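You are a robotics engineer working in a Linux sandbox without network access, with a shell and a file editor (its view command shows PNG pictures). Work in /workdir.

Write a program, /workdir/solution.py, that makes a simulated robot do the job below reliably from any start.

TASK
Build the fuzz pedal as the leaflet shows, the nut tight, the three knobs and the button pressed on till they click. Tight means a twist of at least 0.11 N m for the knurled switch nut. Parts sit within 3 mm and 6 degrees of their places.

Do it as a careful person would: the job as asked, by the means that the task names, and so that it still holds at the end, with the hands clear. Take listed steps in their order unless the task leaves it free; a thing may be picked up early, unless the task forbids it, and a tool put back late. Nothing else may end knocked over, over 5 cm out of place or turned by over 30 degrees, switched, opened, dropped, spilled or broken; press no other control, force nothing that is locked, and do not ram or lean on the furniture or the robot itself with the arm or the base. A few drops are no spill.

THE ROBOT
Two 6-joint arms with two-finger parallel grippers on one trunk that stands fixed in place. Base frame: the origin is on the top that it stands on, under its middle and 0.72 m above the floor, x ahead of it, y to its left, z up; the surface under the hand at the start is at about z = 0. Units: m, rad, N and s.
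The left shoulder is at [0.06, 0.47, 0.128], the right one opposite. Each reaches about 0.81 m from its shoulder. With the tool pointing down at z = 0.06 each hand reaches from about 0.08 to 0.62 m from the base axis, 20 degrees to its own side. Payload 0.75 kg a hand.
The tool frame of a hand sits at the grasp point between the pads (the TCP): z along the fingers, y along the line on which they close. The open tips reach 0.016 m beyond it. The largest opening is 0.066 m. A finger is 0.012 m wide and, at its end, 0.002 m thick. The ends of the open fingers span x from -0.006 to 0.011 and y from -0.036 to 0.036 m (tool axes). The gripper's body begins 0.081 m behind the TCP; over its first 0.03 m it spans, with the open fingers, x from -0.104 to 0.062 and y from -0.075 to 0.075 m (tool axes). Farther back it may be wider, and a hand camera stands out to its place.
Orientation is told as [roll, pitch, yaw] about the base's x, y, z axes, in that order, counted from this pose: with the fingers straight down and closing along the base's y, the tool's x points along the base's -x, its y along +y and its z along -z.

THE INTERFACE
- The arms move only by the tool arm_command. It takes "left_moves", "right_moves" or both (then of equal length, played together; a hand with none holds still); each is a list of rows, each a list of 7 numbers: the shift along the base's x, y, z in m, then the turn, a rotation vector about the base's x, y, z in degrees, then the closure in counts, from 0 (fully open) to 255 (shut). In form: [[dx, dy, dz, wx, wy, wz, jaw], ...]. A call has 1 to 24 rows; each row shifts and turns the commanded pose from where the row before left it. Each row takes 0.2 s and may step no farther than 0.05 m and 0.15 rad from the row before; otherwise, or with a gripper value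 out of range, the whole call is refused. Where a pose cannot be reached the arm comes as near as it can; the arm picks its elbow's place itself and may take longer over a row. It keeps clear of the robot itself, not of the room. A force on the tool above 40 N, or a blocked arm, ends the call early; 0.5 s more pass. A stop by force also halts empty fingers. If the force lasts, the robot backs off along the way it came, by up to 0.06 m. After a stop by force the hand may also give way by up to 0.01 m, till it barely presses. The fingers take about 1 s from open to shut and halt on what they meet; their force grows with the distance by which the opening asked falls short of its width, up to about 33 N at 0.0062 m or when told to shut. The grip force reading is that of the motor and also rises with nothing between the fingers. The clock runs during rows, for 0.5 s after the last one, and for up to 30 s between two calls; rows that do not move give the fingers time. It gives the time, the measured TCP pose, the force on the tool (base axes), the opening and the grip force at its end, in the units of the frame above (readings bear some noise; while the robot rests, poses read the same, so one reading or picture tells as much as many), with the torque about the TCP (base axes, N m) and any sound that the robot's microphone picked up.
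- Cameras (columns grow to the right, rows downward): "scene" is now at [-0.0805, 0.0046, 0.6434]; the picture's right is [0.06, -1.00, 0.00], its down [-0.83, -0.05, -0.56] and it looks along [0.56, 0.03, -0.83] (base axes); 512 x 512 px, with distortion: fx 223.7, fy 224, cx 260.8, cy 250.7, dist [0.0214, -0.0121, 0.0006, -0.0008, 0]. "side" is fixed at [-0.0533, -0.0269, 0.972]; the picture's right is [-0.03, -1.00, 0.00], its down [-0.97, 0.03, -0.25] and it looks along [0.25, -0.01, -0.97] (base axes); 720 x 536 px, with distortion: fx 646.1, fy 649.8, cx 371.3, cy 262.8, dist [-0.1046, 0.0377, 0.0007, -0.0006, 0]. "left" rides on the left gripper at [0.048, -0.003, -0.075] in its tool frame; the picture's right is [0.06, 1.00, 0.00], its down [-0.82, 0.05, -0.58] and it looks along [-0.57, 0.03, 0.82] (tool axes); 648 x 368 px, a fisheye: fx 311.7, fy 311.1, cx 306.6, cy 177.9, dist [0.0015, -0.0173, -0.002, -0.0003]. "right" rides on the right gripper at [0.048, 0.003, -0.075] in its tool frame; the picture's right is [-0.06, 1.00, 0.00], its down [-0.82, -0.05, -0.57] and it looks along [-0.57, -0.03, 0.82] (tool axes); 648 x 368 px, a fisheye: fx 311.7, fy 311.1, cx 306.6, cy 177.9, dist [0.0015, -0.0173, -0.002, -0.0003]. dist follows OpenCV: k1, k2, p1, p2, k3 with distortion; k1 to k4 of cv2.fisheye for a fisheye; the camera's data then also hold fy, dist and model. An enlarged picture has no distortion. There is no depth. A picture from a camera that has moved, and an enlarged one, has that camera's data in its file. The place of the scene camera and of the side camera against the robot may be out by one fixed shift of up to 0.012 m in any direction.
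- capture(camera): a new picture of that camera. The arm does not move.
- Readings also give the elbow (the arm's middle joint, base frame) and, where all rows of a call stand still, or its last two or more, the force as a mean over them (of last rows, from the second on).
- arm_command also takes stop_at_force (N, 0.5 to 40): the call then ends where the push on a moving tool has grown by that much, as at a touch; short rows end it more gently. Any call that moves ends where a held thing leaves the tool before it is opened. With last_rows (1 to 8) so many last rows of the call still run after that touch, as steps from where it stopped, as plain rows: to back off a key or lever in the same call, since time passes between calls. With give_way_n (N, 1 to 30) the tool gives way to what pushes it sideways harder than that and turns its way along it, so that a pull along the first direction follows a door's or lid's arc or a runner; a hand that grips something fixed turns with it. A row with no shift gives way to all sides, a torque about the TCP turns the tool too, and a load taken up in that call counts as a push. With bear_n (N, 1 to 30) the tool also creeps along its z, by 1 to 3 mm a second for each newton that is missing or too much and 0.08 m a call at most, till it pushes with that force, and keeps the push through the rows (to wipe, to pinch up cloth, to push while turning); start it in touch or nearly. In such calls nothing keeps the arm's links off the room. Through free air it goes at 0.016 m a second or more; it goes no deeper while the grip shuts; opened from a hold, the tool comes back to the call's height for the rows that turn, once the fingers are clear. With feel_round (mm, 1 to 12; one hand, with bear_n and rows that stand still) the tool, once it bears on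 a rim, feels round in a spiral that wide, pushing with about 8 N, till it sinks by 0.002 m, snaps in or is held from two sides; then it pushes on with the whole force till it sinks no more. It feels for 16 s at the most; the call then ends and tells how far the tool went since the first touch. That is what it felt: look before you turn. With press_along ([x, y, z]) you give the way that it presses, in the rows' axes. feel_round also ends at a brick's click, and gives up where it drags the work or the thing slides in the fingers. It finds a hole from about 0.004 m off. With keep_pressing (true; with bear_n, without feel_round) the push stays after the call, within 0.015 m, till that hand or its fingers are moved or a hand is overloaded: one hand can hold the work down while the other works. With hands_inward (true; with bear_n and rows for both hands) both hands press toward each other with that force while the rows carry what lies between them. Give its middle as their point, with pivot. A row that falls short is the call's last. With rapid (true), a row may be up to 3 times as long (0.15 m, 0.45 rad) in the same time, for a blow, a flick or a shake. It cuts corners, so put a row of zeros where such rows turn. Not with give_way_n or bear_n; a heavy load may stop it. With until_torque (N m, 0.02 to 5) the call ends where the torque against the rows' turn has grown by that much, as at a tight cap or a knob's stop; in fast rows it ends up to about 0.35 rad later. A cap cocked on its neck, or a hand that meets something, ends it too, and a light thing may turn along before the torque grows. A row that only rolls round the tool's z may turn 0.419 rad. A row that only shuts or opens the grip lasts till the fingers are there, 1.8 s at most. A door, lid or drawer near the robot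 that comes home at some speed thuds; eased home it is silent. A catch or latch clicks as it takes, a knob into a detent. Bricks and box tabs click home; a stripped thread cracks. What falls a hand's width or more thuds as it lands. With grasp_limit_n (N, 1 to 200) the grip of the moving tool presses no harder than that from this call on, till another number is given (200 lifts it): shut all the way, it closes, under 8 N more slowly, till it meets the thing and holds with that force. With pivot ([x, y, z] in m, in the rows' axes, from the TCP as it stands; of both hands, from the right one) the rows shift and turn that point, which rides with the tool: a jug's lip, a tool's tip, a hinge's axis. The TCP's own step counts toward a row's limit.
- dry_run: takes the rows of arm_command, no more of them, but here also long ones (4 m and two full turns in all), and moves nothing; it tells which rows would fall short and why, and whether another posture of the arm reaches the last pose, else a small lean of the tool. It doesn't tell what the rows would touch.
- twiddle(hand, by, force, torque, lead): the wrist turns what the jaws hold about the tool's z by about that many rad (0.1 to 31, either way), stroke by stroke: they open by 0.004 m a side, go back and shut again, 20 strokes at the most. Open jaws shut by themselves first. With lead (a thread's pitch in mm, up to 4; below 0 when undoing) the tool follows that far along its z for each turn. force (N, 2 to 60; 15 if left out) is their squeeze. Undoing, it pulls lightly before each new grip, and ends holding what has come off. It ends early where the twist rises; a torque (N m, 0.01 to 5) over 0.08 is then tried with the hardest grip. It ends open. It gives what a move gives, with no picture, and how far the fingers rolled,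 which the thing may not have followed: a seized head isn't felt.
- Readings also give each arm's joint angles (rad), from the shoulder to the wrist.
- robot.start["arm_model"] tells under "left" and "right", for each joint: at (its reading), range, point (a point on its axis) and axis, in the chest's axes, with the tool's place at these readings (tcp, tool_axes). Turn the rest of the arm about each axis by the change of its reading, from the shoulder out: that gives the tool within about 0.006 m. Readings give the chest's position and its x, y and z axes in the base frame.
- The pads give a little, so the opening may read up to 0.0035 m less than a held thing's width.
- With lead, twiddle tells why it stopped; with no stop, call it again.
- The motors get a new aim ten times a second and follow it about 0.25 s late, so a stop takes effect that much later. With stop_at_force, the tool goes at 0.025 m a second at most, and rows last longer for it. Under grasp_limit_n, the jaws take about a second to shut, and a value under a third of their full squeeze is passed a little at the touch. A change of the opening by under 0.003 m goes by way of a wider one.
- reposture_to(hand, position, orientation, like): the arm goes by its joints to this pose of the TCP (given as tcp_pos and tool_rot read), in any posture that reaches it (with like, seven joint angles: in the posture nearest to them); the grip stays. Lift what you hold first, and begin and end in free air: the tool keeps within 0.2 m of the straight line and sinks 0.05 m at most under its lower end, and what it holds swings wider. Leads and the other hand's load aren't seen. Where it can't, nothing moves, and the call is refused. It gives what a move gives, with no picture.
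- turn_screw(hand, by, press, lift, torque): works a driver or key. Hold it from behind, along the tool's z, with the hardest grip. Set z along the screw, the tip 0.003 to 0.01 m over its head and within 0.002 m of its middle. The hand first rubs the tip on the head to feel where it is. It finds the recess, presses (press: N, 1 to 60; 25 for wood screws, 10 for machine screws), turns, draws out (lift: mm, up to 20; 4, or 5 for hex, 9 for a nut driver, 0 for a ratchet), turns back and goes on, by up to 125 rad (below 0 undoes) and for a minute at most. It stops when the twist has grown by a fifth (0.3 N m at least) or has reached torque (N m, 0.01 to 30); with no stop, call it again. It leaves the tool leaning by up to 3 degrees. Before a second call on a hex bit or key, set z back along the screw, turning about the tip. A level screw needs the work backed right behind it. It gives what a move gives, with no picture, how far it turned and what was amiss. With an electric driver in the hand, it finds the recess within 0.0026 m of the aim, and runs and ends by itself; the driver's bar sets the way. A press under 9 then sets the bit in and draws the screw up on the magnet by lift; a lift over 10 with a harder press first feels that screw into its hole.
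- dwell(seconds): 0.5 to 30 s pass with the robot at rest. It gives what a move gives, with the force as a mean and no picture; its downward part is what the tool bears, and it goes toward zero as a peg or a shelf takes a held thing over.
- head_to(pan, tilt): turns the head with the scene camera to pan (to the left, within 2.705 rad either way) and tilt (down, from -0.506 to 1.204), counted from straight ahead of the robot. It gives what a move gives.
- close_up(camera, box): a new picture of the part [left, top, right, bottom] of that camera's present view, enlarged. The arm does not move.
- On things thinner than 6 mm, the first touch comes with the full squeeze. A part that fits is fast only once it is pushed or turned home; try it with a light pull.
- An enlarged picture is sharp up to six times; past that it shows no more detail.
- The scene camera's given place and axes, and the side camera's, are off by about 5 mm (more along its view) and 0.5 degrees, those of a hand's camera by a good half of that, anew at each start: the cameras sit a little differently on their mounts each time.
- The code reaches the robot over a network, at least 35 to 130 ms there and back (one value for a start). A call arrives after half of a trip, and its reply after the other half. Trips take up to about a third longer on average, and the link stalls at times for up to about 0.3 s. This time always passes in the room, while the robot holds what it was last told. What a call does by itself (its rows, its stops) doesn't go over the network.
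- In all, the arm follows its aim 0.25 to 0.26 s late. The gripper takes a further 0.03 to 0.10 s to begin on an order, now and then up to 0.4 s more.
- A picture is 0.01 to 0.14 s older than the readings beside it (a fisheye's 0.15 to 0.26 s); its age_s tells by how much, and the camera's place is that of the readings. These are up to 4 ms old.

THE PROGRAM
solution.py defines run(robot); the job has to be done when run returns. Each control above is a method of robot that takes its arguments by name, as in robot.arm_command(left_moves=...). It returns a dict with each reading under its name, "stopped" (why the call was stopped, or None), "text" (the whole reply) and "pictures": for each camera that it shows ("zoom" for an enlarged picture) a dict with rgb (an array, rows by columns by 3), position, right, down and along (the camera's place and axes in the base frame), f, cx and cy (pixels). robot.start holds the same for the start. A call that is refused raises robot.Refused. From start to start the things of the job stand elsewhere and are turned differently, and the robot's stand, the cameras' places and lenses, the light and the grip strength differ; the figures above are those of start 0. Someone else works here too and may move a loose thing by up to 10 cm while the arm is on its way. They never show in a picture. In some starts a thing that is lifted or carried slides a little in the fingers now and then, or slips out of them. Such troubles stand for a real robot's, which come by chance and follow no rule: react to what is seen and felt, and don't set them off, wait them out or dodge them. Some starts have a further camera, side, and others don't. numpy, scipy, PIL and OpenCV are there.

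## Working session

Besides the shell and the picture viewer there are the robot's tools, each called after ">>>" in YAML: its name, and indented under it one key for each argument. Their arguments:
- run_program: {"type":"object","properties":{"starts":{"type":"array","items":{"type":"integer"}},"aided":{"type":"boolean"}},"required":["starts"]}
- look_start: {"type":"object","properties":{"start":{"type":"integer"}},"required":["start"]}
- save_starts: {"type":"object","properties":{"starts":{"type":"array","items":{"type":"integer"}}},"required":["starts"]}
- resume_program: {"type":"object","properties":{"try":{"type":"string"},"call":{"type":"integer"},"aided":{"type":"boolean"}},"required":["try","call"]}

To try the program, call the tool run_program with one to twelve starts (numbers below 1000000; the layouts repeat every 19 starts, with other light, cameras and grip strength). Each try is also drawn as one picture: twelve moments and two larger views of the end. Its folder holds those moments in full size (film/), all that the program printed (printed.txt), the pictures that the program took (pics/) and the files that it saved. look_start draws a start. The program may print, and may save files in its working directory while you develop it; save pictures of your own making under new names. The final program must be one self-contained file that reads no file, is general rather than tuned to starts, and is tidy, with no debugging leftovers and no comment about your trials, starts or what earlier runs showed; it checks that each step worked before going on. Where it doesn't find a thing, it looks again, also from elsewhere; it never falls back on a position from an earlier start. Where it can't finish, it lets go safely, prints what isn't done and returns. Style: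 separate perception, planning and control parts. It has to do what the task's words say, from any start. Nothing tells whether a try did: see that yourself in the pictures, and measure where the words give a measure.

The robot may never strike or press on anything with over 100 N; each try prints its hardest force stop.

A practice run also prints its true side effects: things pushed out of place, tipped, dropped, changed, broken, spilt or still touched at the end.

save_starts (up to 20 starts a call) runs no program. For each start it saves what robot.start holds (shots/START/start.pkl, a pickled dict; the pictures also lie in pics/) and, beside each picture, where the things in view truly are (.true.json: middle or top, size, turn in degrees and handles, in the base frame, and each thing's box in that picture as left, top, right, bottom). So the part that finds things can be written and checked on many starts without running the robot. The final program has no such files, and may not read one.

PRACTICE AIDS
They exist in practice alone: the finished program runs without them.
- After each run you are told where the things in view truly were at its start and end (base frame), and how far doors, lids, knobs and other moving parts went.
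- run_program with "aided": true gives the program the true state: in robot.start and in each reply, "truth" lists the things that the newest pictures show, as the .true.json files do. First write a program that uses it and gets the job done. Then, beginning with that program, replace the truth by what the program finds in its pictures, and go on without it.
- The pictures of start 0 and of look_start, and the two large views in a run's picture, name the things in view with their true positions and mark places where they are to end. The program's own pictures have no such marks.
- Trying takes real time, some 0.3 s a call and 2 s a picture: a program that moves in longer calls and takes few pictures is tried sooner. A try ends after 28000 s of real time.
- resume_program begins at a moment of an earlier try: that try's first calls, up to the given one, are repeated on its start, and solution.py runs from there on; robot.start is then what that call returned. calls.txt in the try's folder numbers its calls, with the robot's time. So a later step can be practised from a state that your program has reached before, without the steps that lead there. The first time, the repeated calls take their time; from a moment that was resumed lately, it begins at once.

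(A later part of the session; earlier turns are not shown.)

```bash
cd /workdir && cat src/50_kinematics.py src/55_room.py src/60_grasps.py
```

```text
# ======================================================================================
# Planning: kinematics
# ======================================================================================

DOWN = np.diag([-1.0, 1.0, -1.0])


def read_pose(readings, hand):
    turn = Rotation.from_euler("xyz", readings[hand + "_tool_rot"]).as_matrix()
    return pose(readings[hand + "_tcp_pos"], turn @ DOWN)


class Chain:
    """The six joints of one arm, from the model that the robot gives of itself."""

    def __init__(self, start, hand):
        model = start["arm_model"][hand]
        self.used = [k for k, axis in enumerate(model["axis"]) if np.any(axis)]
        chest = pose(start["chest position"], np.array(start["chest axes"]).T)
        self.zero = np.array(model["at"])[self.used]
        self.low, self.high = np.array(model["range"])[self.used].T
        self.points = apply(chest, np.array(model["point"])[self.used])
        self.axes = unit(np.array(model["axis"])[self.used]) @ chest[:3, :3].T
        left, _, right = np.linalg.svd(np.array(model["tool_axes"]).T)
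        self.tool = chest @ pose(model["tcp"], left @ right)

    def links(self, angles):
        """The tool's pose, and a point on each joint's axis with that axis."""
        turn, shift = np.eye(3), np.zeros(3)
        points, axes = np.zeros((6, 3)), np.zeros((6, 3))
        for k, change in enumerate(angles - self.zero):
            points[k], axes[k] = turn @ self.points[k] + shift, turn @ self.axes[k]
            turn = turn @ rot(self.axes[k] * change)
            shift = points[k] - turn @ self.points[k]
        return pose(shift, turn) @ self.tool, points, axes

    def forward(self, angles):
        return self.links(angles)[0]

    def jacobian(self, angles):
        """The tool's pose, and its step (in its own axes) for a turn of each joint."""
        tool, points, axes = self.links(angles)
        return tool, np.c_[np.cross(axes, tool[:3, 3] - points) @ tool[:3, :3], axes @ tool[:3, :3]].T

    def solve(self, target, near):
        """Joint angles that reach the pose, found from a posture nearby; None if there are none."""
        angles = np.array(near, float)
        for _ in range(20):
            tool, slopes = self.jacobian(angles)
            error = offset(tool, target)
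            if np.abs(error).max() < 2e-5:
                return angles
            step = np.linalg.solve(slopes.T @ slopes + 1e-7 * np.eye(6), slopes.T @ error)
            angles += step * min(1.0, 0.5 / np.abs(step).max())
        return None

    def posture(self, target, near=None):
        """Joint angles for the pose with the elbow up and bent and every joint well in range, or None."""
        wrist = target[:3, 3] - 0.2 * target[:3, 2] - self.points[1]
        if np.linalg.norm(wrist) > 0.59:
            return None
        fresh = near is None
        if fresh:
            near = np.array([self.axes[0, 2] * np.arctan2(wrist[1], wrist[0]), 0.2, 1.6, 0.0, 1.3, 0.0])
            tool, slopes = self.jacobian(near)
            near[5] = np.sign(slopes[5, 5]) * yaw_of(inverse(tool) @ target)
        angles = self.solve(target, near)
        if angles is None:
            return None
        if fresh:
            angles[5] = wrap(angles[5])
        return angles if self.is_easy(angles, 0.12) else None

    def is_easy(self, angles, spare=0.0):
        """Whether the joints are off their stops and elbow and wrist are bent, with this much to spare."""
        return np.all((angles > self.low + 0.03 + spare) & (angles < self.high - 0.03 - spare)) and min(angles[2] - 0.43, angles[4] - 0.13) > spare

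    def line(self, start, end, spacing=0.02):
        """Postures that take the tool straight from one to the other, the last joint turning evenly."""
        first, last = (self.forward(np.r_[angles[:5], 0]) for angles in (start, end))
        count = 1 + int(max(np.linalg.norm(last[:3, 3] - first[:3, 3]) / spacing, np.abs(end - start).max() / 0.25))
        postures, near = [], np.r_[start[:5], 0]
        for share in np.arange(1, count + 1) / count:
            near = self.solve(blend(first, last, share), near)
            if near is None or np.any((near < self.low) | (near > self.high)):
                return None
            postures.append(near + (0, 0, 0, 0, 0, start[5] + share * (end[5] - start[5])))
        return postures


# ======================================================================================
# Planning: clearance and routes
# ======================================================================================

HAND_BALLS = np.array([(48, 0, -75, 17), (-72, 0, -118, 38), (0, 0, -135, 42), (0, 0, -170, 42), (0, 0, -205, 45)]
                      + [(0, y, -98, 32) for y in (-52, -26, 0, 26, 52)]) * MM


@functools.lru_cache(maxsize=64)
def hand_balls(opening):
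    """Balls (x, y, z, radius) in the tool frame that stand for the hand at an opening in millimetres."""
    fingers = [(2.4 + x * (5 + 0.35 * up), side * (opening / 2 + out), 16 - up, 0)
               for up in (0, 3, 6, 10, 14, 19, 25, 32, 40, 50, 60, 72) for side in (-1, 1)
               for x in (-1, -0.5, 0, 0.5, 1) for out in (0.1 * up, min(1.5 + 0.35 * up, 22))]
    return np.vstack([np.array(fingers) * MM, HAND_BALLS])


def load_balls(shape, in_tool):
    """Points on the box round a carried part, in the tool frame."""
    low, high = shape.bounds()
    grid = [np.linspace(a, b, 2 + int((b - a) / 0.015)) for a, b in zip(low, high)]
    points = apply(in_tool, list(itertools.product(*grid)))
    return np.c_[points, np.zeros(len(points))]


class Room:
    """The things that stand about, as they are now believed to stand."""

    def __init__(self, belief, without=()):
        self.things = []
        for name, shape in belief.shapes.items():
            if name not in without and not belief.goes_with_hand(name):
                frame, (low, high) = belief.pose(name), shape.bounds()
                self.things.append((shape, inverse(frame), apply(frame, shape.middle()), np.linalg.norm(high - low) / 2))

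    def gap(self, frame, balls, most=0.03):
        """The least distance between the things and these balls, given in a frame."""
        points, gap = apply(frame, balls[:, :3]), most
        for shape, back, middle, radius in self.things:
            near = np.linalg.norm(points - middle, axis=1) - balls[:, 3] < radius + gap
            if near.any():
                gap = min(gap, (shape.distance(apply(back, points[near])) - balls[near, 3]).min())
        return gap

    def arm_gap(self, chain, angles, balls):
        """The clearance of hand and forearm; the fingertips may come down to the table."""
        tool, points, _ = chain.links(angles)
        forearm = np.c_[np.linspace(points[4], points[2], 8), np.full(8, 0.045)]
        over_table = apply(tool, balls[:, :3])[:, 2] - balls[:, 3]
        over_table[balls[:, 2] > 0] += 4 * MM
        return min(self.gap(tool, balls), self.gap(pose(), forearm), over_table.min())


def ready_pose(hand, x=0.22, y=0.24, z=0.13, turn=45):
    """The tool pointing down on the hand's own side, with the camera facing the middle of the table."""
    side = 1 if hand == "left" else -1
    return pose((x, side * y, z), rot(-side * turn * DEG * EZ) @ DOWN)


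LEVERS = np.array([0.4, 0.45, 0.3, 0.2, 0.2, 0.1])      # roughly how far the hand moves for a turn of each joint


def joint_line(start, end):
    count = 1 + int(np.linalg.norm((end - start) * LEVERS) / 0.015)
    return list(np.linspace(start, end, count + 1)[1:])


def plain_ways(chain, start, end):
    """Lists of postures that take the tool from one to the other: straight, then over ever higher arches."""
    ends = [chain.forward(angles) for angles in (start, end)]
    top = max(frame[2, 3] for frame in ends)
    for rise in (None, 0.0, 0.025, 0.05, 0.09):
        stops = [start, end]
        if rise is not None:
            stops[1:1] = [chain.solve(shifted(frame, (top + rise - frame[2, 3]) * EZ), angles)
                          for frame, angles in zip(ends, (start, end))]
        if all(stop is not None for stop in stops):
            legs = [chain.line(a, b) for a, b in zip(stops, stops[1:])]
            if all(leg is not None for leg in legs):
                yield sum(legs, [])


def winding_way(is_clear, chain, start, end):
    """Postures from one to the other, found by growing a random tree from each till the two meet; or None."""
    random, trees = np.random.default_rng(0), ([[start]], [[end]])

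    def grow(tree, target):
        path = tree[np.argmin(np.linalg.norm((np.array([path[-1] for path in tree]) - target) * LEVERS, axis=1))]
        for angles in joint_line(path[-1], target):
            if not is_clear(angles):
                return path, False
            path = path + [angles]
            tree.append(path)
        return path, True

    def somewhere(tree):
        """A posture near one in the tree or, every other time, one over the open middle of the table."""
        near = tree[random.integers(len(tree))][-1]
        place = random.uniform((0.14, -0.12, 0.06), (0.28, 0.12, 0.18)) + (0, chain.forward(near)[1, 3], 0)
        middle = chain.posture(pose(place, DOWN)) if random.random() < 0.5 else None
        if middle is None:
            return near + random.normal(0, 0.045 / LEVERS)
        return np.r_[middle[:5], random.choice([start[5], end[5], near[5]])]

    for side in (0, 1) * 250:
        path = grow(trees[side], somewhere(trees[side]))[0]
        other, met = grow(trees[1 - side], path[-1])
        if met:
            return straightened(is_clear, other + path[::-1] if side else path + other[::-1])
    return None


def straightened(is_clear, path):
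    """The postures after the first of a path, with every corner cut that can be."""
    postures, here = [], 0
    while here < len(path) - 1:
        there = next((k for k in range(len(path) - 1, here + 1, -2) if all(map(is_clear, joint_line(path[here], path[k])))), here + 1)
        postures, here = postures + joint_line(path[here], path[there]), there
    return postures


def route(room, chain, start, end, balls):
    """The plainest way between two postures that keeps well clear, else one that touches nothing, else None.

    Near its ends a way need be no clearer than they are.
    """
    ends = np.array([chain.forward(angles) for angles in (start, end)])
    end_gaps = np.array([room.arm_gap(chain, angles, balls) for angles in (start, end)])
    if end_gaps[1] < -3 * MM:
        return None

    def is_clear(angles, wanted):
        tool = chain.forward(angles)
        if not chain.is_easy(angles) or tool[2, 2] > max(ends[:, 2, 2].max() + 0.05, -0.75):
            return False
        eased = end_gaps + 0.4 * np.maximum(np.linalg.norm(tool[:3, 3] - ends[:, :3, 3], axis=1) - 0.03, 0)
        return room.arm_gap(chain, angles, balls) > min(eased.min() - 1 * MM, wanted)

    for wanted in (15 * MM, 7 * MM, 1 * MM):
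        check = functools.partial(is_clear, wanted=wanted)
        postures = next((way for way in plain_ways(chain, start, end) if all(map(check, way))), None)
        if postures is None and wanted < 10 * MM:
            postures = winding_way(check, chain, start, end)
        if postures is not None:
            return postures
    return None


# ======================================================================================
# Planning: grasps and places
# ======================================================================================

LEANS = (0, 10, -10, 20, -20, 30, -30, 45, -45, 135, -135)


@dataclass
class Goal:
    frame: np.ndarray       # a pose in which to set a part down
    cost: float = 0.0
    is_seat: bool = False


@dataclass
class Grasp:
    hand: str
    tool: np.ndarray        # the tool's pose in the part's frame
    width: float            # of the part between the pads (mm)
    opening: float          # of the fingers on the way in (mm)
    cost: float


def backed(tool, distance):
    return tool @ pose((0, 0, -distance))


def gripping_pose(grip, turn, lean):
    return pose(np.array(grip.centre) * MM, rot(turn * DEG * EZ) @ DOWN @ rot(lean * DEG * EY)) @ pose(-PADS)


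def lean_cost(tool):
    return (np.arccos(np.clip(-tool[2, 2], -1, 1)) / (20 * DEG)) ** 2


def stance_cost(room, chain, tool, opening, lift):
    """How awkward it is to stand at this tool pose and to leave it by `lift`; inf where it cannot be."""
    raised = chain.posture(shifted(tool, lift))
    angles = None if raised is None else chain.posture(tool, raised)
    if angles is None:
        return np.inf
    gap = min(room.arm_gap(chain, posture, hand_balls(opening)) for posture in (angles, (angles + raised) / 2, raised))
    if gap < -1.5 * MM:
        return np.inf
    return (lean_cost(tool) + (max(1.5 - angles[2], 0) / 0.25) ** 2 + (max(6 * MM - gap, 0) / (2.5 * MM)) ** 2
            + 12 * (gap < 1 * MM) + 0.05 * angles[5] ** 2 + 10 * max(abs(angles[5]) - 2.5, 0))


def choose_stance(belief, tools, opening, handicaps, without=()):
    """The cost, hand and tool pose of the handiest stance among these; `handicaps` gives a cost for each hand."""
    room = Room(belief, without)
    options = [(handicap + stance_cost(room, belief.true_chain(hand), tool, opening, 0.03 * EZ), hand, tool)
               for hand, handicap in handicaps.items() for tool in tools]
    return min(options, key=lambda entry: entry[0])


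def lookouts(point):
    """Tool poses from which the hand's camera has a point in the middle of its picture."""
    return [backed(pose(point, rot(turn * DEG * EZ) @ DOWN @ rot(lean * DEG * EY)), 0.085)
            for turn in range(0, 360, 45) for lean in (0, 25, -25)]


def choose_goal(room, chain, in_part, width, goals, known, limit=np.inf):
    """The cost of the handiest goal for a part that is held so, and that goal; `known` keeps the stances tried."""
    best = (limit, None)
    for goal in goals:
        tool = goal.frame @ in_part
        if goal.cost + lean_cost(tool) < best[0] and lean_cost(tool) < (3 if goal.is_seat else 8):
            key = (id(chain), width, *np.round(tool[:3].ravel(), 4) + 0.0)
            if key not in known:
                known[key] = stance_cost(room, chain, tool, min(width + 5, FULL_OPENING), 0.06 * EZ)
            best = min(best, (goal.cost + known[key], goal), key=lambda entry: entry[0])
    return best


def choose_grasp(belief, name, goals, handicaps, failed):
    """The handiest grasp that both takes the part from where it lies and sets it at one of the goals, or None.

    `handicaps` gives a cost for each hand; `failed` lists the grasps of this part that went wrong.
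    """
    lying, room, known = belief.pose(name), Room(belief, [name]), {}
    chains = {hand: belief.true_chain(hand) for hand in handicaps}
    best = Grasp(None, None, 0, 0, 50)
    for lean, hand, grip in itertools.product(LEANS, handicaps, PARTS[name].grips):
        for turn in grip.turns:
            in_part = gripping_pose(grip, turn, lean)
            tool = lying @ in_part
            least = min(goal.cost + lean_cost(goal.frame @ in_part) for goal in goals)
            extra = handicaps[hand] + grip.cost + sum(3 for other in failed if other.hand == hand and np.abs(other.tool - in_part).max() < 0.4)
            for spare, cost in ((14, extra), (8, extra + 1), (5, extra + 4)):
                if cost + lean_cost(tool) + least < best.cost and lean_cost(tool) < 8:
                    opening = min(grip.width + spare, FULL_OPENING)
                    cost += stance_cost(room, chains[hand], tool, opening, -0.05 * tool[:3, 2])
                    setting, goal = choose_goal(room, chains[hand], in_part, grip.width, goals, known, best.cost - cost)
                    if goal is not None:
                        best = Grasp(hand, in_part, grip.width, opening, cost + setting)
    return best if best.hand else None


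def place_cost(belief, room, name, frame):
    """How poor a place this is for a part (far from a shoulder, near the post, hemmed in), and its clearance."""
    spots = apply(frame, np.array([(*SWITCH, 0), (*SHAFTS["red"], 0), (*SHAFTS["cream"], 0)] if name == "base" else [(0, 0, 0)]) * MM)
    near, far = sorted(np.hypot(*(spots - chain.points[0])[:, :2].T).max() for chain in belief.chains.values())
    if name == "base":      # what only the far hand reaches can be passed across by way of the mat
        far = min(far, 0.585)
    from_post = np.hypot(*spots[:, :2].T) - (0.18, 0.15, 0.15)[:len(spots)]
    headroom = room.gap(pose(), np.array([(*spot[:2], 0.2, radius) for spot, radius in zip(spots, (0.11, 0.08, 0.08))]))
    gap = room.gap(frame, load_balls(PARTS[name].shape, pose()))
    shortfalls = (near - 0.52) / 0.02, (far - 0.52) / 0.02, -from_post.min() / 0.012, (0.01 - headroom) / 0.01, (0.028 - gap) / 0.009
    return (np.maximum(shortfalls, 0) ** 2).sum(), gap


def free_places(belief, name, count):
    """The best places on the open mat where the hands can get at a part, as goals."""
    room, goals = Room(belief, [name, *belief.riders(name)]), []
    turns = range(0, 360, 30) if name == "base" else (0, 45, 90, 135) if name in LARGE else (0,)
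    for x, y in itertools.product(np.arange(0.125, 0.37, 0.015), np.arange(-0.18, 0.181, 0.015)):
        if room.gap(pose((x, y, 0)), np.zeros((1, 4))) > 0.015:
            for frame in spun(pose((x, y, 0)), turns):
                cost, gap = place_cost(belief, room, name, frame)
                goals.append(Goal(frame, cost + 5 * np.hypot(x - 0.2, y) + 100 * (gap < 7 * MM)))
    return sorted(goals, key=lambda goal: goal.cost)[:count]
```

```bash
cd /workdir && cat src/70_arm.py; sed -n 1,230p src/80_steps.py
```

```text
# ======================================================================================
# Control: one arm
# ======================================================================================

class Trouble(Exception):
    """A step did not go as planned."""


class Friction:
    """Learns how far each joint rests off its aim: by a sag, and by a drag against its last turn."""

    USUAL = np.array([2.5, 11, 6, 2.8, 3.2, 2.5]) * 1e-3

    def __init__(self, sag):
        self.sag, self.drag = sag, self.USUAL.copy()
        self.doubt = np.array([np.diag([0.01, 0.25 * drag]) ** 2 for drag in self.USUAL])

    def unsettle(self):
        self.doubt[:, 0, 0] += (0.5 * self.USUAL) ** 2

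    def learn(self, leads, turned, sense):
        """Take in a move: the aims' leads over the joints at its end, their turns, and the way each was last driven."""
        far = np.abs(turned).max()
        self.doubt += np.array([np.diag([1e-6 + (0.015 * far) ** 2, (0.02 * drag) ** 2]) for drag in self.USUAL])
        if far < 0.06:
            sense = np.sign(turned) * (np.abs(turned) > 1e-3)
        stuck = np.sign(leads - self.sag) * (np.abs(leads - self.sag) > self.drag)
        for joint, side in enumerate(np.where(sense == 0, stuck, sense)):
            if side:
                reach = self.doubt[joint] @ (1, side)
                gain = reach / (reach @ (1, side) + 2.5e-3 ** 2)
                change = gain * (leads[joint] - self.sag[joint] - side * self.drag[joint])
                self.sag[joint] += change[0]
                self.drag[joint] = np.clip(self.drag[joint] + change[1], 0.5 * self.USUAL[joint], 2.5 * self.USUAL[joint])
                self.doubt[joint] -= np.outer(gain, reach)


class Arm:
    """Moves one hand to poses of the belief, allowing for the friction in its joints."""

    SMALLEST = np.array([0.5, 1.5, 1.2, 1.2, 1.5, 1.2]) * 1e-3      # lesser turns of a joint are left out
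    TOUCH = 2.5                                                     # N
    GIVE = 0.5 * MM                                                 # of the arm, for each newton on the hand

    def __init__(self, robot, belief, hand):
        self.robot, self.belief, self.hand = robot, belief, hand
        self.chain = Chain(robot.start, hand)
        belief.add_arm(hand, self.chain, self.read_angles(robot.start))
        self.camera = HandCamera(robot, belief, hand)
        self.aim = self.first_aim()
        self.friction = Friction(self.aim - self.angles)
        self.opening, self.held_width, self.clicks = FULL_OPENING, 0.0, 0
        self.free_strains = [2.0] * 3       # what the shoulder's torque has read on ways down through free air
        self.note(robot.start)

    @property
    def angles(self):
        return self.belief.angles[self.hand]

    @property
    def tool(self):
        return self.belief.pose(self.hand)

    @property
    def load(self):
        return next((name for name in PARTS if self.belief.parent.get(name) == self.hand), None)

    def first_aim(self):
        """What the joints are told at the start: the hand sags from a pose that points straight down."""
        tool, slopes = self.chain.jacobian(self.angles)
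        told = pose(tool[:3, 3] + 9 * MM * EZ, DOWN if np.abs(tool[:3, :3] - DOWN).max() < 0.05 else tool[:3, :3])
        weights = np.array([1, 1, 1, 10, 10, 10])       # a stretched arm cannot have both, and the turn matters more
        slopes, error = weights[:, None] * slopes, weights * offset(tool, told)
        return self.angles + np.linalg.solve(slopes.T @ slopes + 0.05 ** 2 * np.eye(6), slopes.T @ error)

    def square_push(self):
        """The way to drive the hand so that the soft joints push straight down rather than outward."""
        tool, points, axes = self.chain.links(self.angles)
        swings = np.cross(axes, tool[:3, 3] - points)[:3]
        return unit(-swings[:, 2] * (1, 2, 1) @ swings)       # the shoulder gives twice as much as the elbow

    def crept(self, force, way):
        """What the joints are told after the robot has let the hand creep this way till it bears with this force."""
        tool, slopes = self.chain.jacobian(self.aim)
        rising = tool[2, :3] @ slopes[:3]
        lead = rising @ (self.aim - self.angles - self.friction.sag)
        depth = lead + np.abs(rising) @ self.friction.drag + (force + 5) * self.GIVE
        return self.aim - depth / way[2] * np.linalg.solve(slopes, np.r_[way @ tool[:3, :3], 0, 0, 0])

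    def read_angles(self, reply):
        rough = np.array(reply[self.hand + "_joint angles"])[self.chain.used]
        fine = self.chain.solve(read_pose(reply, self.hand), rough)
        return fine if fine is not None and np.abs(fine - rough).max() < 0.02 else rough

    def note(self, reply):
        self.reply, self.width = reply, reply[self.hand + "_gripper_width"] / MM
        self.force, self.torque = np.array(reply[self.hand + "_force"]), np.array(reply[self.hand + "_torque"])
        self.clicks += any(sound in reply.get("text", "").partition("heard:")[2] for sound in ("snap", "click"))
        self.belief.shapes[self.hand] = finger_shape(FULL_OPENING if self.width > 65.3 else round(self.width, 1))
        self.belief.arm_moved(self.hand, self.read_angles(reply))

    def strain(self):
        """The torque with which the shoulder bears down, friction included, and its lever."""
        tool, points, axes = self.chain.links(self.angles)
        swing = np.cross(axes[1], tool[:3, 3] - points[1])
        return np.sign(swing[2]) * (swing @ self.force + axes[1] @ self.torque), max(abs(swing[2]), 0.1)

    @property
    def push(self):
        """The force with which the hand presses down on something."""
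        torque, lever = self.strain()
        return (torque - np.percentile(self.free_strains, 85)) / lever

    def send(self, aims, still=0, sense=np.zeros(6), **options):
        """One call through these aims for the joints; returns why it was stopped, if it was."""
        jaw = float(np.clip(255 * (1 - self.opening / FULL_OPENING), 0, 255))
        frames, before = [self.chain.forward(angles) for angles in (self.aim, *aims)], self.angles
        rows = [[*(b[:3, 3] - a[:3, 3]).tolist(), *(rotvec(b[:3, :3] @ a[:3, :3].T) / DEG).tolist(), jaw]
                for a, b in zip(frames, frames[1:])] + [[0.0] * 6 + [jaw]] * still
        self.note(self.robot.arm_command(**{self.hand + "_moves": rows}, **options))
        self.aim = aims[-1] if len(aims) else self.aim
        stopped = self.reply["stopped"] or ("out of reach" if "out of reach" in self.reply["text"] else None)
        if stopped or "bear_n" in options:
            self.aim = self.angles.copy() if stopped else self.crept(options["bear_n"], options.get("press_along", -EZ))
            self.friction.unsettle()
        elif len(aims):
            if sense[1] > 0 and frames[0][2, 3] - frames[-1][2, 3] > 0.012 and (self.angles - before)[1] > 0.01:
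                self.free_strains.append(self.strain()[0])
            if self.push < self.TOUCH or np.abs(self.angles - before).max() > 0.1:
                self.friction.learn(self.aim - self.angles, self.angles - before, sense)
        return stopped

    def follow(self, postures, speed=0.18):
        """Go through the postures, starting and stopping gently."""
        path = np.array([self.angles, *postures])
        frames = [self.chain.forward(angles) for angles in path]
        steps = np.array([offset(a, b) for a, b in zip(frames, frames[1:])])
        rows = np.maximum(np.linalg.norm(steps[:, :3], axis=1) / (0.2 * speed), np.linalg.norm(steps[:, 3:], axis=1) / 0.125)
        along = np.r_[0, np.cumsum(rows + 1e-9)]
        calls, before, sense = int(np.ceil(along[-1] / 19)), self.angles, np.zeros(6)
        for call in range(calls):
            count = int(np.ceil(along[-1] / calls)) + 2 * (along[-1] > 0.5)
            pace = np.minimum(1, np.minimum(np.arange(1, count + 1), np.arange(count, 0, -1)) / 3 + 0.2)
            aims = []
            for mark in (call + np.cumsum(pace) / pace.sum()) * along[-1] / calls:
                angles = np.array([np.interp(mark, along, joint) for joint in path.T])
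                turning = np.abs(angles - before) > self.SMALLEST
                sense, before = np.where(turning, np.sign(angles - before), sense), np.where(turning, angles, before)
                aims.append(angles + self.friction.sag + sense * self.friction.drag)
            stopped = self.send(aims, 2 * (call == calls - 1), sense)
            if stopped:
                raise Trouble(f"the {self.hand} hand was {stopped}")

    def balls(self):
        balls = hand_balls(round(self.width))
        if self.load is None:
            return balls
        return np.vstack([balls, load_balls(self.belief.shapes[self.load], self.belief.pose(self.load, self.hand))])

    def travel(self, *targets):
        """Go through free air to a tool pose; of several, to the first that has room round it."""
        chain, room, balls = self.belief.true_chain(self.hand), Room(self.belief), self.balls()
        ends = [end for end in map(chain.posture, targets) if end is not None]
        for end in sorted(ends, key=lambda end: -min(room.arm_gap(chain, end, balls), 0.012)):
            postures = route(room, chain, self.angles, end, balls)
            if postures is not None:
                self.follow(postures)
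                return
        raise Trouble(f"the {self.hand} hand has no free way")

    def check_near(self, target, distance):
        """Short moves are not checked for clearance, so none may be long."""
        miss = self.miss(target)
        if np.linalg.norm(miss[:3]) > distance or np.linalg.norm(miss[3:]) > 40 * DEG:
            raise Trouble(f"the {self.hand} hand is far from where it should be")

    def glide(self, target, speed=0.06):
        """Go straight to a tool pose nearby."""
        self.check_near(target, 0.15)
        chain = self.belief.true_chain(self.hand)
        end = chain.solve(target, self.angles)
        postures = None if end is None else chain.line(self.angles, end)
        if postures is None:
            raise Trouble(f"the {self.hand} hand cannot reach")
        self.follow(postures, speed)

    def withdraw(self, shift):
        """Go straight back from the work by this shift, or by as much of it as leaves the hand's body clear."""
        chain, room = self.belief.true_chain(self.hand), Room(self.belief)
        least = min(room.arm_gap(chain, self.angles, HAND_BALLS), 3 * MM) - 1 * MM
        for share in (1, 0.75, 0.5, 0.25):
            end = chain.solve(shifted(self.tool, share * shift), self.angles)
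            if end is not None and room.arm_gap(chain, end, HAND_BALLS) > least:
                self.glide(shifted(self.tool, share * shift), 0.08)
                return

    def edge_away(self):
        """Take the hand back or to its own side, whichever way leads best away from what is near it."""
        room, side = Room(self.belief), 1 if self.hand == "left" else -1
        if room.gap(self.tool, HAND_BALLS) < 0.03:
            ways = [0.08 * rot(side * turn * DEG * EZ) @ EX for turn in range(180, 89, -15)]
            way = max(ways, key=lambda way: sum(room.gap(shifted(self.tool, share * way), HAND_BALLS, 0.1) for share in (0.2, 0.5, 1)))
            self.glide(shifted(self.tool, way))

    def ease(self):
        """Stop pressing, without moving."""
        self.send([self.angles + self.friction.sag], still=1)

    def bear(self, force, **options):
        """Press straight down with this force."""
        self.send([], still=10, bear_n=force, press_along=[0, 0, -1], **options)

    def miss(self, target):
        """The shift of the pads and the turn, both in base axes, that would bring the tool to the target."""
        tool = self.tool
        return np.r_[apply(target, PADS) - apply(tool, PADS), rotvec(target[:3, :3] @ tool[:3, :3].T)]

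    def settle(self, target, across=0.8 * MM, height=2.0 * MM, angle=1.2 * DEG, tries=8):
        """Correct the tool's pose till it is this near the target; returns whether it already was.

        The demand eases with each try. The shoulder has by far the most friction, so it is not
        turned back where the other joints can do the work.
        """
        self.check_near(target, 0.06)
        allowed = np.array([across, across, height, angle, angle, angle])
        for attempt in range(tries):
            error = self.miss(target) / allowed
            if max(np.hypot(*error[:2]), abs(error[2]), np.linalg.norm(error[3:])) < 1 + 0.06 * attempt:
                return attempt == 0
            tool, points, axes = self.belief.true_chain(self.hand).links(self.angles)
            slopes = np.c_[np.cross(axes, apply(tool, PADS) - points), axes].T / allowed[:, None]
            step = np.linalg.lstsq(slopes, error, rcond=None)[0]
            others = np.linalg.lstsq(slopes * (1, 0, 1, 1, 1, 1), error, rcond=None)[0]
            if step[1] < 0 and np.linalg.norm(slopes @ others - error) < 0.8:
                step = others
            self.follow([self.angles + step], 0.06)
        return False

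    def roll(self, angle, step=0.4, **options):
        """Turn the last joint alone; a positive angle is clockwise for one who looks along the fingers."""
        sense = np.sign(self.chain.jacobian(self.angles)[1][5, 5])
        count = int(np.ceil(abs(angle) / step))
        turns = sense * angle * np.arange(1, count + 1) / count
        return self.send([self.aim + (0, 0, 0, 0, 0, turn) for turn in turns], **options)

    def wind_back(self):
        """Turn the last joint anticlockwise till it is near its stop."""
        sense = np.sign(self.chain.jacobian(self.angles)[1][5, 5])
        if abs(sense * self.angles[5] + 2.75) > 0.1:
            self.roll(-2.75 - sense * self.angles[5])

    def set_jaws(self, opening, **options):
        self.opening = opening
        self.send([], still=1, **options)


# ======================================================================================
# Control: the job
# ======================================================================================

class Job:
    """Builds the pedal one small step at a time, each chosen from what is now believed."""

    PITCH = 1.0 * MM        # of the switch's thread
    ROUND_NUT = 34          # mm, the opening with which the fingers come down round the nut

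    def __init__(self, robot):
        self.robot, self.belief = robot, Belief()
        self.arms = {hand: Arm(robot, self.belief, hand) for hand in HANDS}
        self.arm = self.arms["left"]        # the arm at work; the other one is parked
        self.survey = None
        self.done, self.failed_grasps = set(), {name: [] for name in PARTS}
        self.survey_due = False             # whether the table is not as it was last seen
        self.has_bearings = False           # whether it is known how the arms truly stand
        self.nut_ways = []                  # the last estimates of how far the nut has still to go down
        self.short_strokes = 0              # how many strokes running have found the nut fast
        self.bearing = 16                   # N, with which the pedal is held down while the nut is tightened
        fixtures = {"post": (pillar((40, 30, 700)), (0, 0, 0)), "post's foot": (pillar((48, 0, 30)), (0, 0, 0))}
        for hand, arm in self.arms.items():
            shoulder = arm.chain.points[0] * (1, 1, 0)
            fixtures[hand + " foot"] = pillar((115, 0, 20), (80, 20, 190)), shoulder
            fixtures[hand + " guard"] = pillar((135, 0, 20), (93, 20, 190)), shoulder     # the robot keeps out of this
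        for name, (shape, place) in fixtures.items():
            self.belief.shapes[name] = shape
            self.belief.place(name, None, pose(place), spread(0.1 * MM, 0.01 * DEG))

    def remaining(self):
        return [name for name in PARTS if name not in self.done]

    def build(self):
        """Go on till the pedal is built or one part has taken too many steps."""
        troubles, steps, troubled = 0, 0, False
        while self.remaining() and steps < 16:
            name = self.remaining()[0]
            try:
                if troubled:
                    self.recover(troubles)
                troubled = False
                self.advance(name)
            except (Trouble, self.robot.Refused) as trouble:
                print(f"{trouble}; trying again")
                troubles, troubled = troubles + 1, True
            troubles, steps = (0, 0) if name in self.done else (troubles, steps + 1)

    def let_go(self):
        """Set down whatever is still held, and take the hand away."""
        arm = self.arm
        for _ in range(3):
            try:
                self.get_clear()
                if arm.load:
                    self.set_down(arm.load, self.as_it_hangs(arm.load), anyhow=True)
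                self.park(arm)
                return
            except (Trouble, self.robot.Refused) as trouble:
                print(trouble)

    def advance(self, name):
        """Do whatever the next part now needs."""
        if self.survey is None:
            self.clear_view()
            self.take_stock()
        elif self.arm.load:
            self.deliver(self.arm.load)
        elif not self.has_bearings:
            self.get_bearings()
        elif name not in self.belief.shapes or "base" not in self.belief.shapes:
            self.search(name if "base" in self.belief.shapes else "base")
        elif name == "base":
            self.prepare_base()
        elif self.belief.parent[name] != "base":
            self.pick(name)
        elif name == "nut":
            self.screw_nut()
        elif name in CLICKING:
            self.press_home(name)

    # ---- keeping track of things

    def park(self, arm):
        arm.travel(pose((0.27, (1 if arm.hand == "left" else -1) * 0.44, 0.2), DOWN))

    def clear_view(self):
        """From the start: draw each hand back, away from what hangs over the table, and park it."""
        Survey(self.robot, self.belief).find_microphone(np.arange(0.36, 0.53, 0.04), 25, least=0.21)
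        for hand, arm in self.arms.items():
            side = 1 if hand == "left" else -1
            arm.edge_away()
            _, y, z = arm.tool[:3, 3]
            if side * y < 0.33:
                arm.travel(pose((0.2, side * min(side * y, 0.3), z), DOWN))
                arm.travel(pose((0.2, side * 0.3, 0.2), DOWN))
            self.park(arm)

    def take_stock(self):
        """Find the whole table anew, forgetting what was learnt of how the arms stand."""
        belief, mistaken = self.belief, self.survey.mistaken if self.survey else []
        for hand, arm in self.arms.items():
            belief.add_arm(hand, arm.chain, arm.angles)
        for name in PARTS:
            if belief.parent.get(name) is None:
                belief.shapes.pop(name, None)
        self.survey, self.has_bearings, self.survey_due = Survey(self.robot, belief, mistaken), False, False
        table = self.survey.table_map()
        self.survey.furnish(table)
        self.survey.update(table)

    def get_bearings(self):
        """Each hand looks at a large thing, which shows how the arm truly stands, provided that the thing lay still."""
        belief, seen = self.belief, set()
        marks = [name for name in ("base", "board", "battery", "shell") if name in belief.shapes and belief.parent[name] is None]
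        for hand in HANDS if marks else ():
            stances = [(*self.lookout(name, {hand: 2 * marks.index(name)}), name) for name in marks]
            cost, _, tool, name = min(stances, key=lambda entry: entry[0])
            if cost < 50:
                self.use(hand).travel(tool)
                self.look_over(name)
                seen.add(name)
        self.park(self.arm)
        self.survey.update(self.survey.table_map())
        self.has_bearings = True
        if seen & self.survey.rough:
            self.take_stock()

    def lookout(self, name, handicaps):
        """The cost, hand and tool pose of the handiest stance for a look at a part."""
        middle = apply(self.belief.pose(name), self.belief.shapes[name].middle()) + 0.012 * EZ
        return choose_stance(self.belief, lookouts(middle), FULL_OPENING, handicaps)

    def look_over(self, name):
        """Look at a large part that lies on the table, or at the pedal."""
        if name == "base" and "shell" in self.belief.riders("base"):
            self.find_pedal("button")
            self.survey.rough.discard("base")
        else:
            self.inspect(name)
        if name == "base" and tilt_of(self.belief.pose("base")) < 7 * DEG:
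            self.lies_flat("base")

    def use(self, hand):
        if self.arm.hand != hand:
            self.park(self.arm)
        self.arm = self.arms[hand]
        return self.arm

    def forget(self, name, why):
        """Give up the believed place of a part; returns the trouble to raise."""
        self.belief.attach(name, None)
        self.belief.shapes.pop(name, None)
        self.done.discard(name)
        return Trouble(f"the {PARTS[name].label} {why}")

    def get_clear(self):
        """Lift the hand off the work, with the part if it still holds one."""
        arm = self.arm
        arm.ease()
        if arm.load and arm.width < arm.held_width - 5:
            print(self.forget(arm.load, "has left the fingers"))
        if not arm.load:
            arm.set_jaws(min(max(arm.opening, arm.width + 8), FULL_OPENING))
        if arm.tool[2, 3] < 0.12:
            arm.withdraw(0.05 * EZ)

    def recover(self, troubles):
        """After any trouble: get the hand clear and survey the table again; after several, doubt everything."""
        if self.survey is None:
            return
        self.get_clear()
        if (troubles % 3 == 0 or not self.has_bearings) and not self.arm.load:
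            self.park(self.arm)
            self.take_stock()
        elif self.survey_due or not self.arm.load:
            self.park(self.arm)
            self.survey.update(self.survey.table_map())
            self.survey_due = False
        if "base" in self.belief.shapes and "shell" not in self.done and self.base_lies_badly():
            self.done.discard("base")

    def search(self, name):
        """Look for a part with each hand's camera in turn."""
        self.survey.mistaken.clear()
        stations = (0.25, 0.45, 30), (0.3, 0.25, 45), (0.2, 0.08, 45), (0.2, 0.15, 135), (0.22, 0.25, 170)
        for hand, (x, y, turn) in itertools.product(sorted(HANDS, key=self.handicaps(1).get), stations):
            arm = self.use(hand)
            arm.travel(ready_pose(hand, x, y, 0.17, turn))
            u, v = arm.camera.centre
            view = arm.camera.close_up([u - 200, 0, u + 200, v + 25])       # the part that the fingers leave free
            self.survey.update(TableMap([view], self.belief.pose(arm.camera.name)), arm.camera.name)
            if name in self.belief.shapes:
                return
        raise Trouble(f"the {PARTS[name].label} is nowhere to be seen")

    def inspect(self, name):
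        """Look at a loose part from close by."""
        camera = self.arm.camera
        if camera.finger_sightings < 2:
            camera.find_fingers()
        if name in self.survey.rough or not camera.look(name):
            if not camera.recognise(name):
                self.survey.mistaken.append((name, self.belief.pose(name)[:3, 3] * (1, 1, 0)))
                raise self.forget(name, "is not where it was seen")
            self.survey.rough.discard(name)

    def watch(self, name):
        """Look at a part that the hand holds, nears or has just let go, which may have shifted; returns whether it was seen."""
        arm = self.arm
        if arm.camera.look(name, (spread(0.5 * MM, 1.5 * DEG), spread(3 * MM, 8 * DEG))):
            return True
        return name == arm.load and arm.camera.find_among(name, swung(arm.tool, self.belief.pose(name)))

    def watch_pedal(self, name):
        """Look at what shows where a part belongs on the pedal, which may have been pushed."""
        belief, camera = self.belief, self.arm.camera
        covered = belief.parent.get("shell") == "base"
        for loose in ("shell", "board") if covered else ():
            belief.loosen(loose, sliding(0.2))
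        outside = "shell" if covered else "board" if name == "shell" else "base"
        seen = camera.look(outside, (sliding(1), sliding(6), spread(4 * MM, 4 * DEG)), "base")
        if covered and not seen:
            seen = camera.find_among("shell", turned_about_switch(belief.pose("shell")), "base")
        if outside != "base":
            inside = camera.look("board" if name in SHAFTS else "switch", [sliding(0.2 if seen else 2)], "base")
            seen = seen or (inside and not covered)
        return seen

    def find_pedal(self, name):
```

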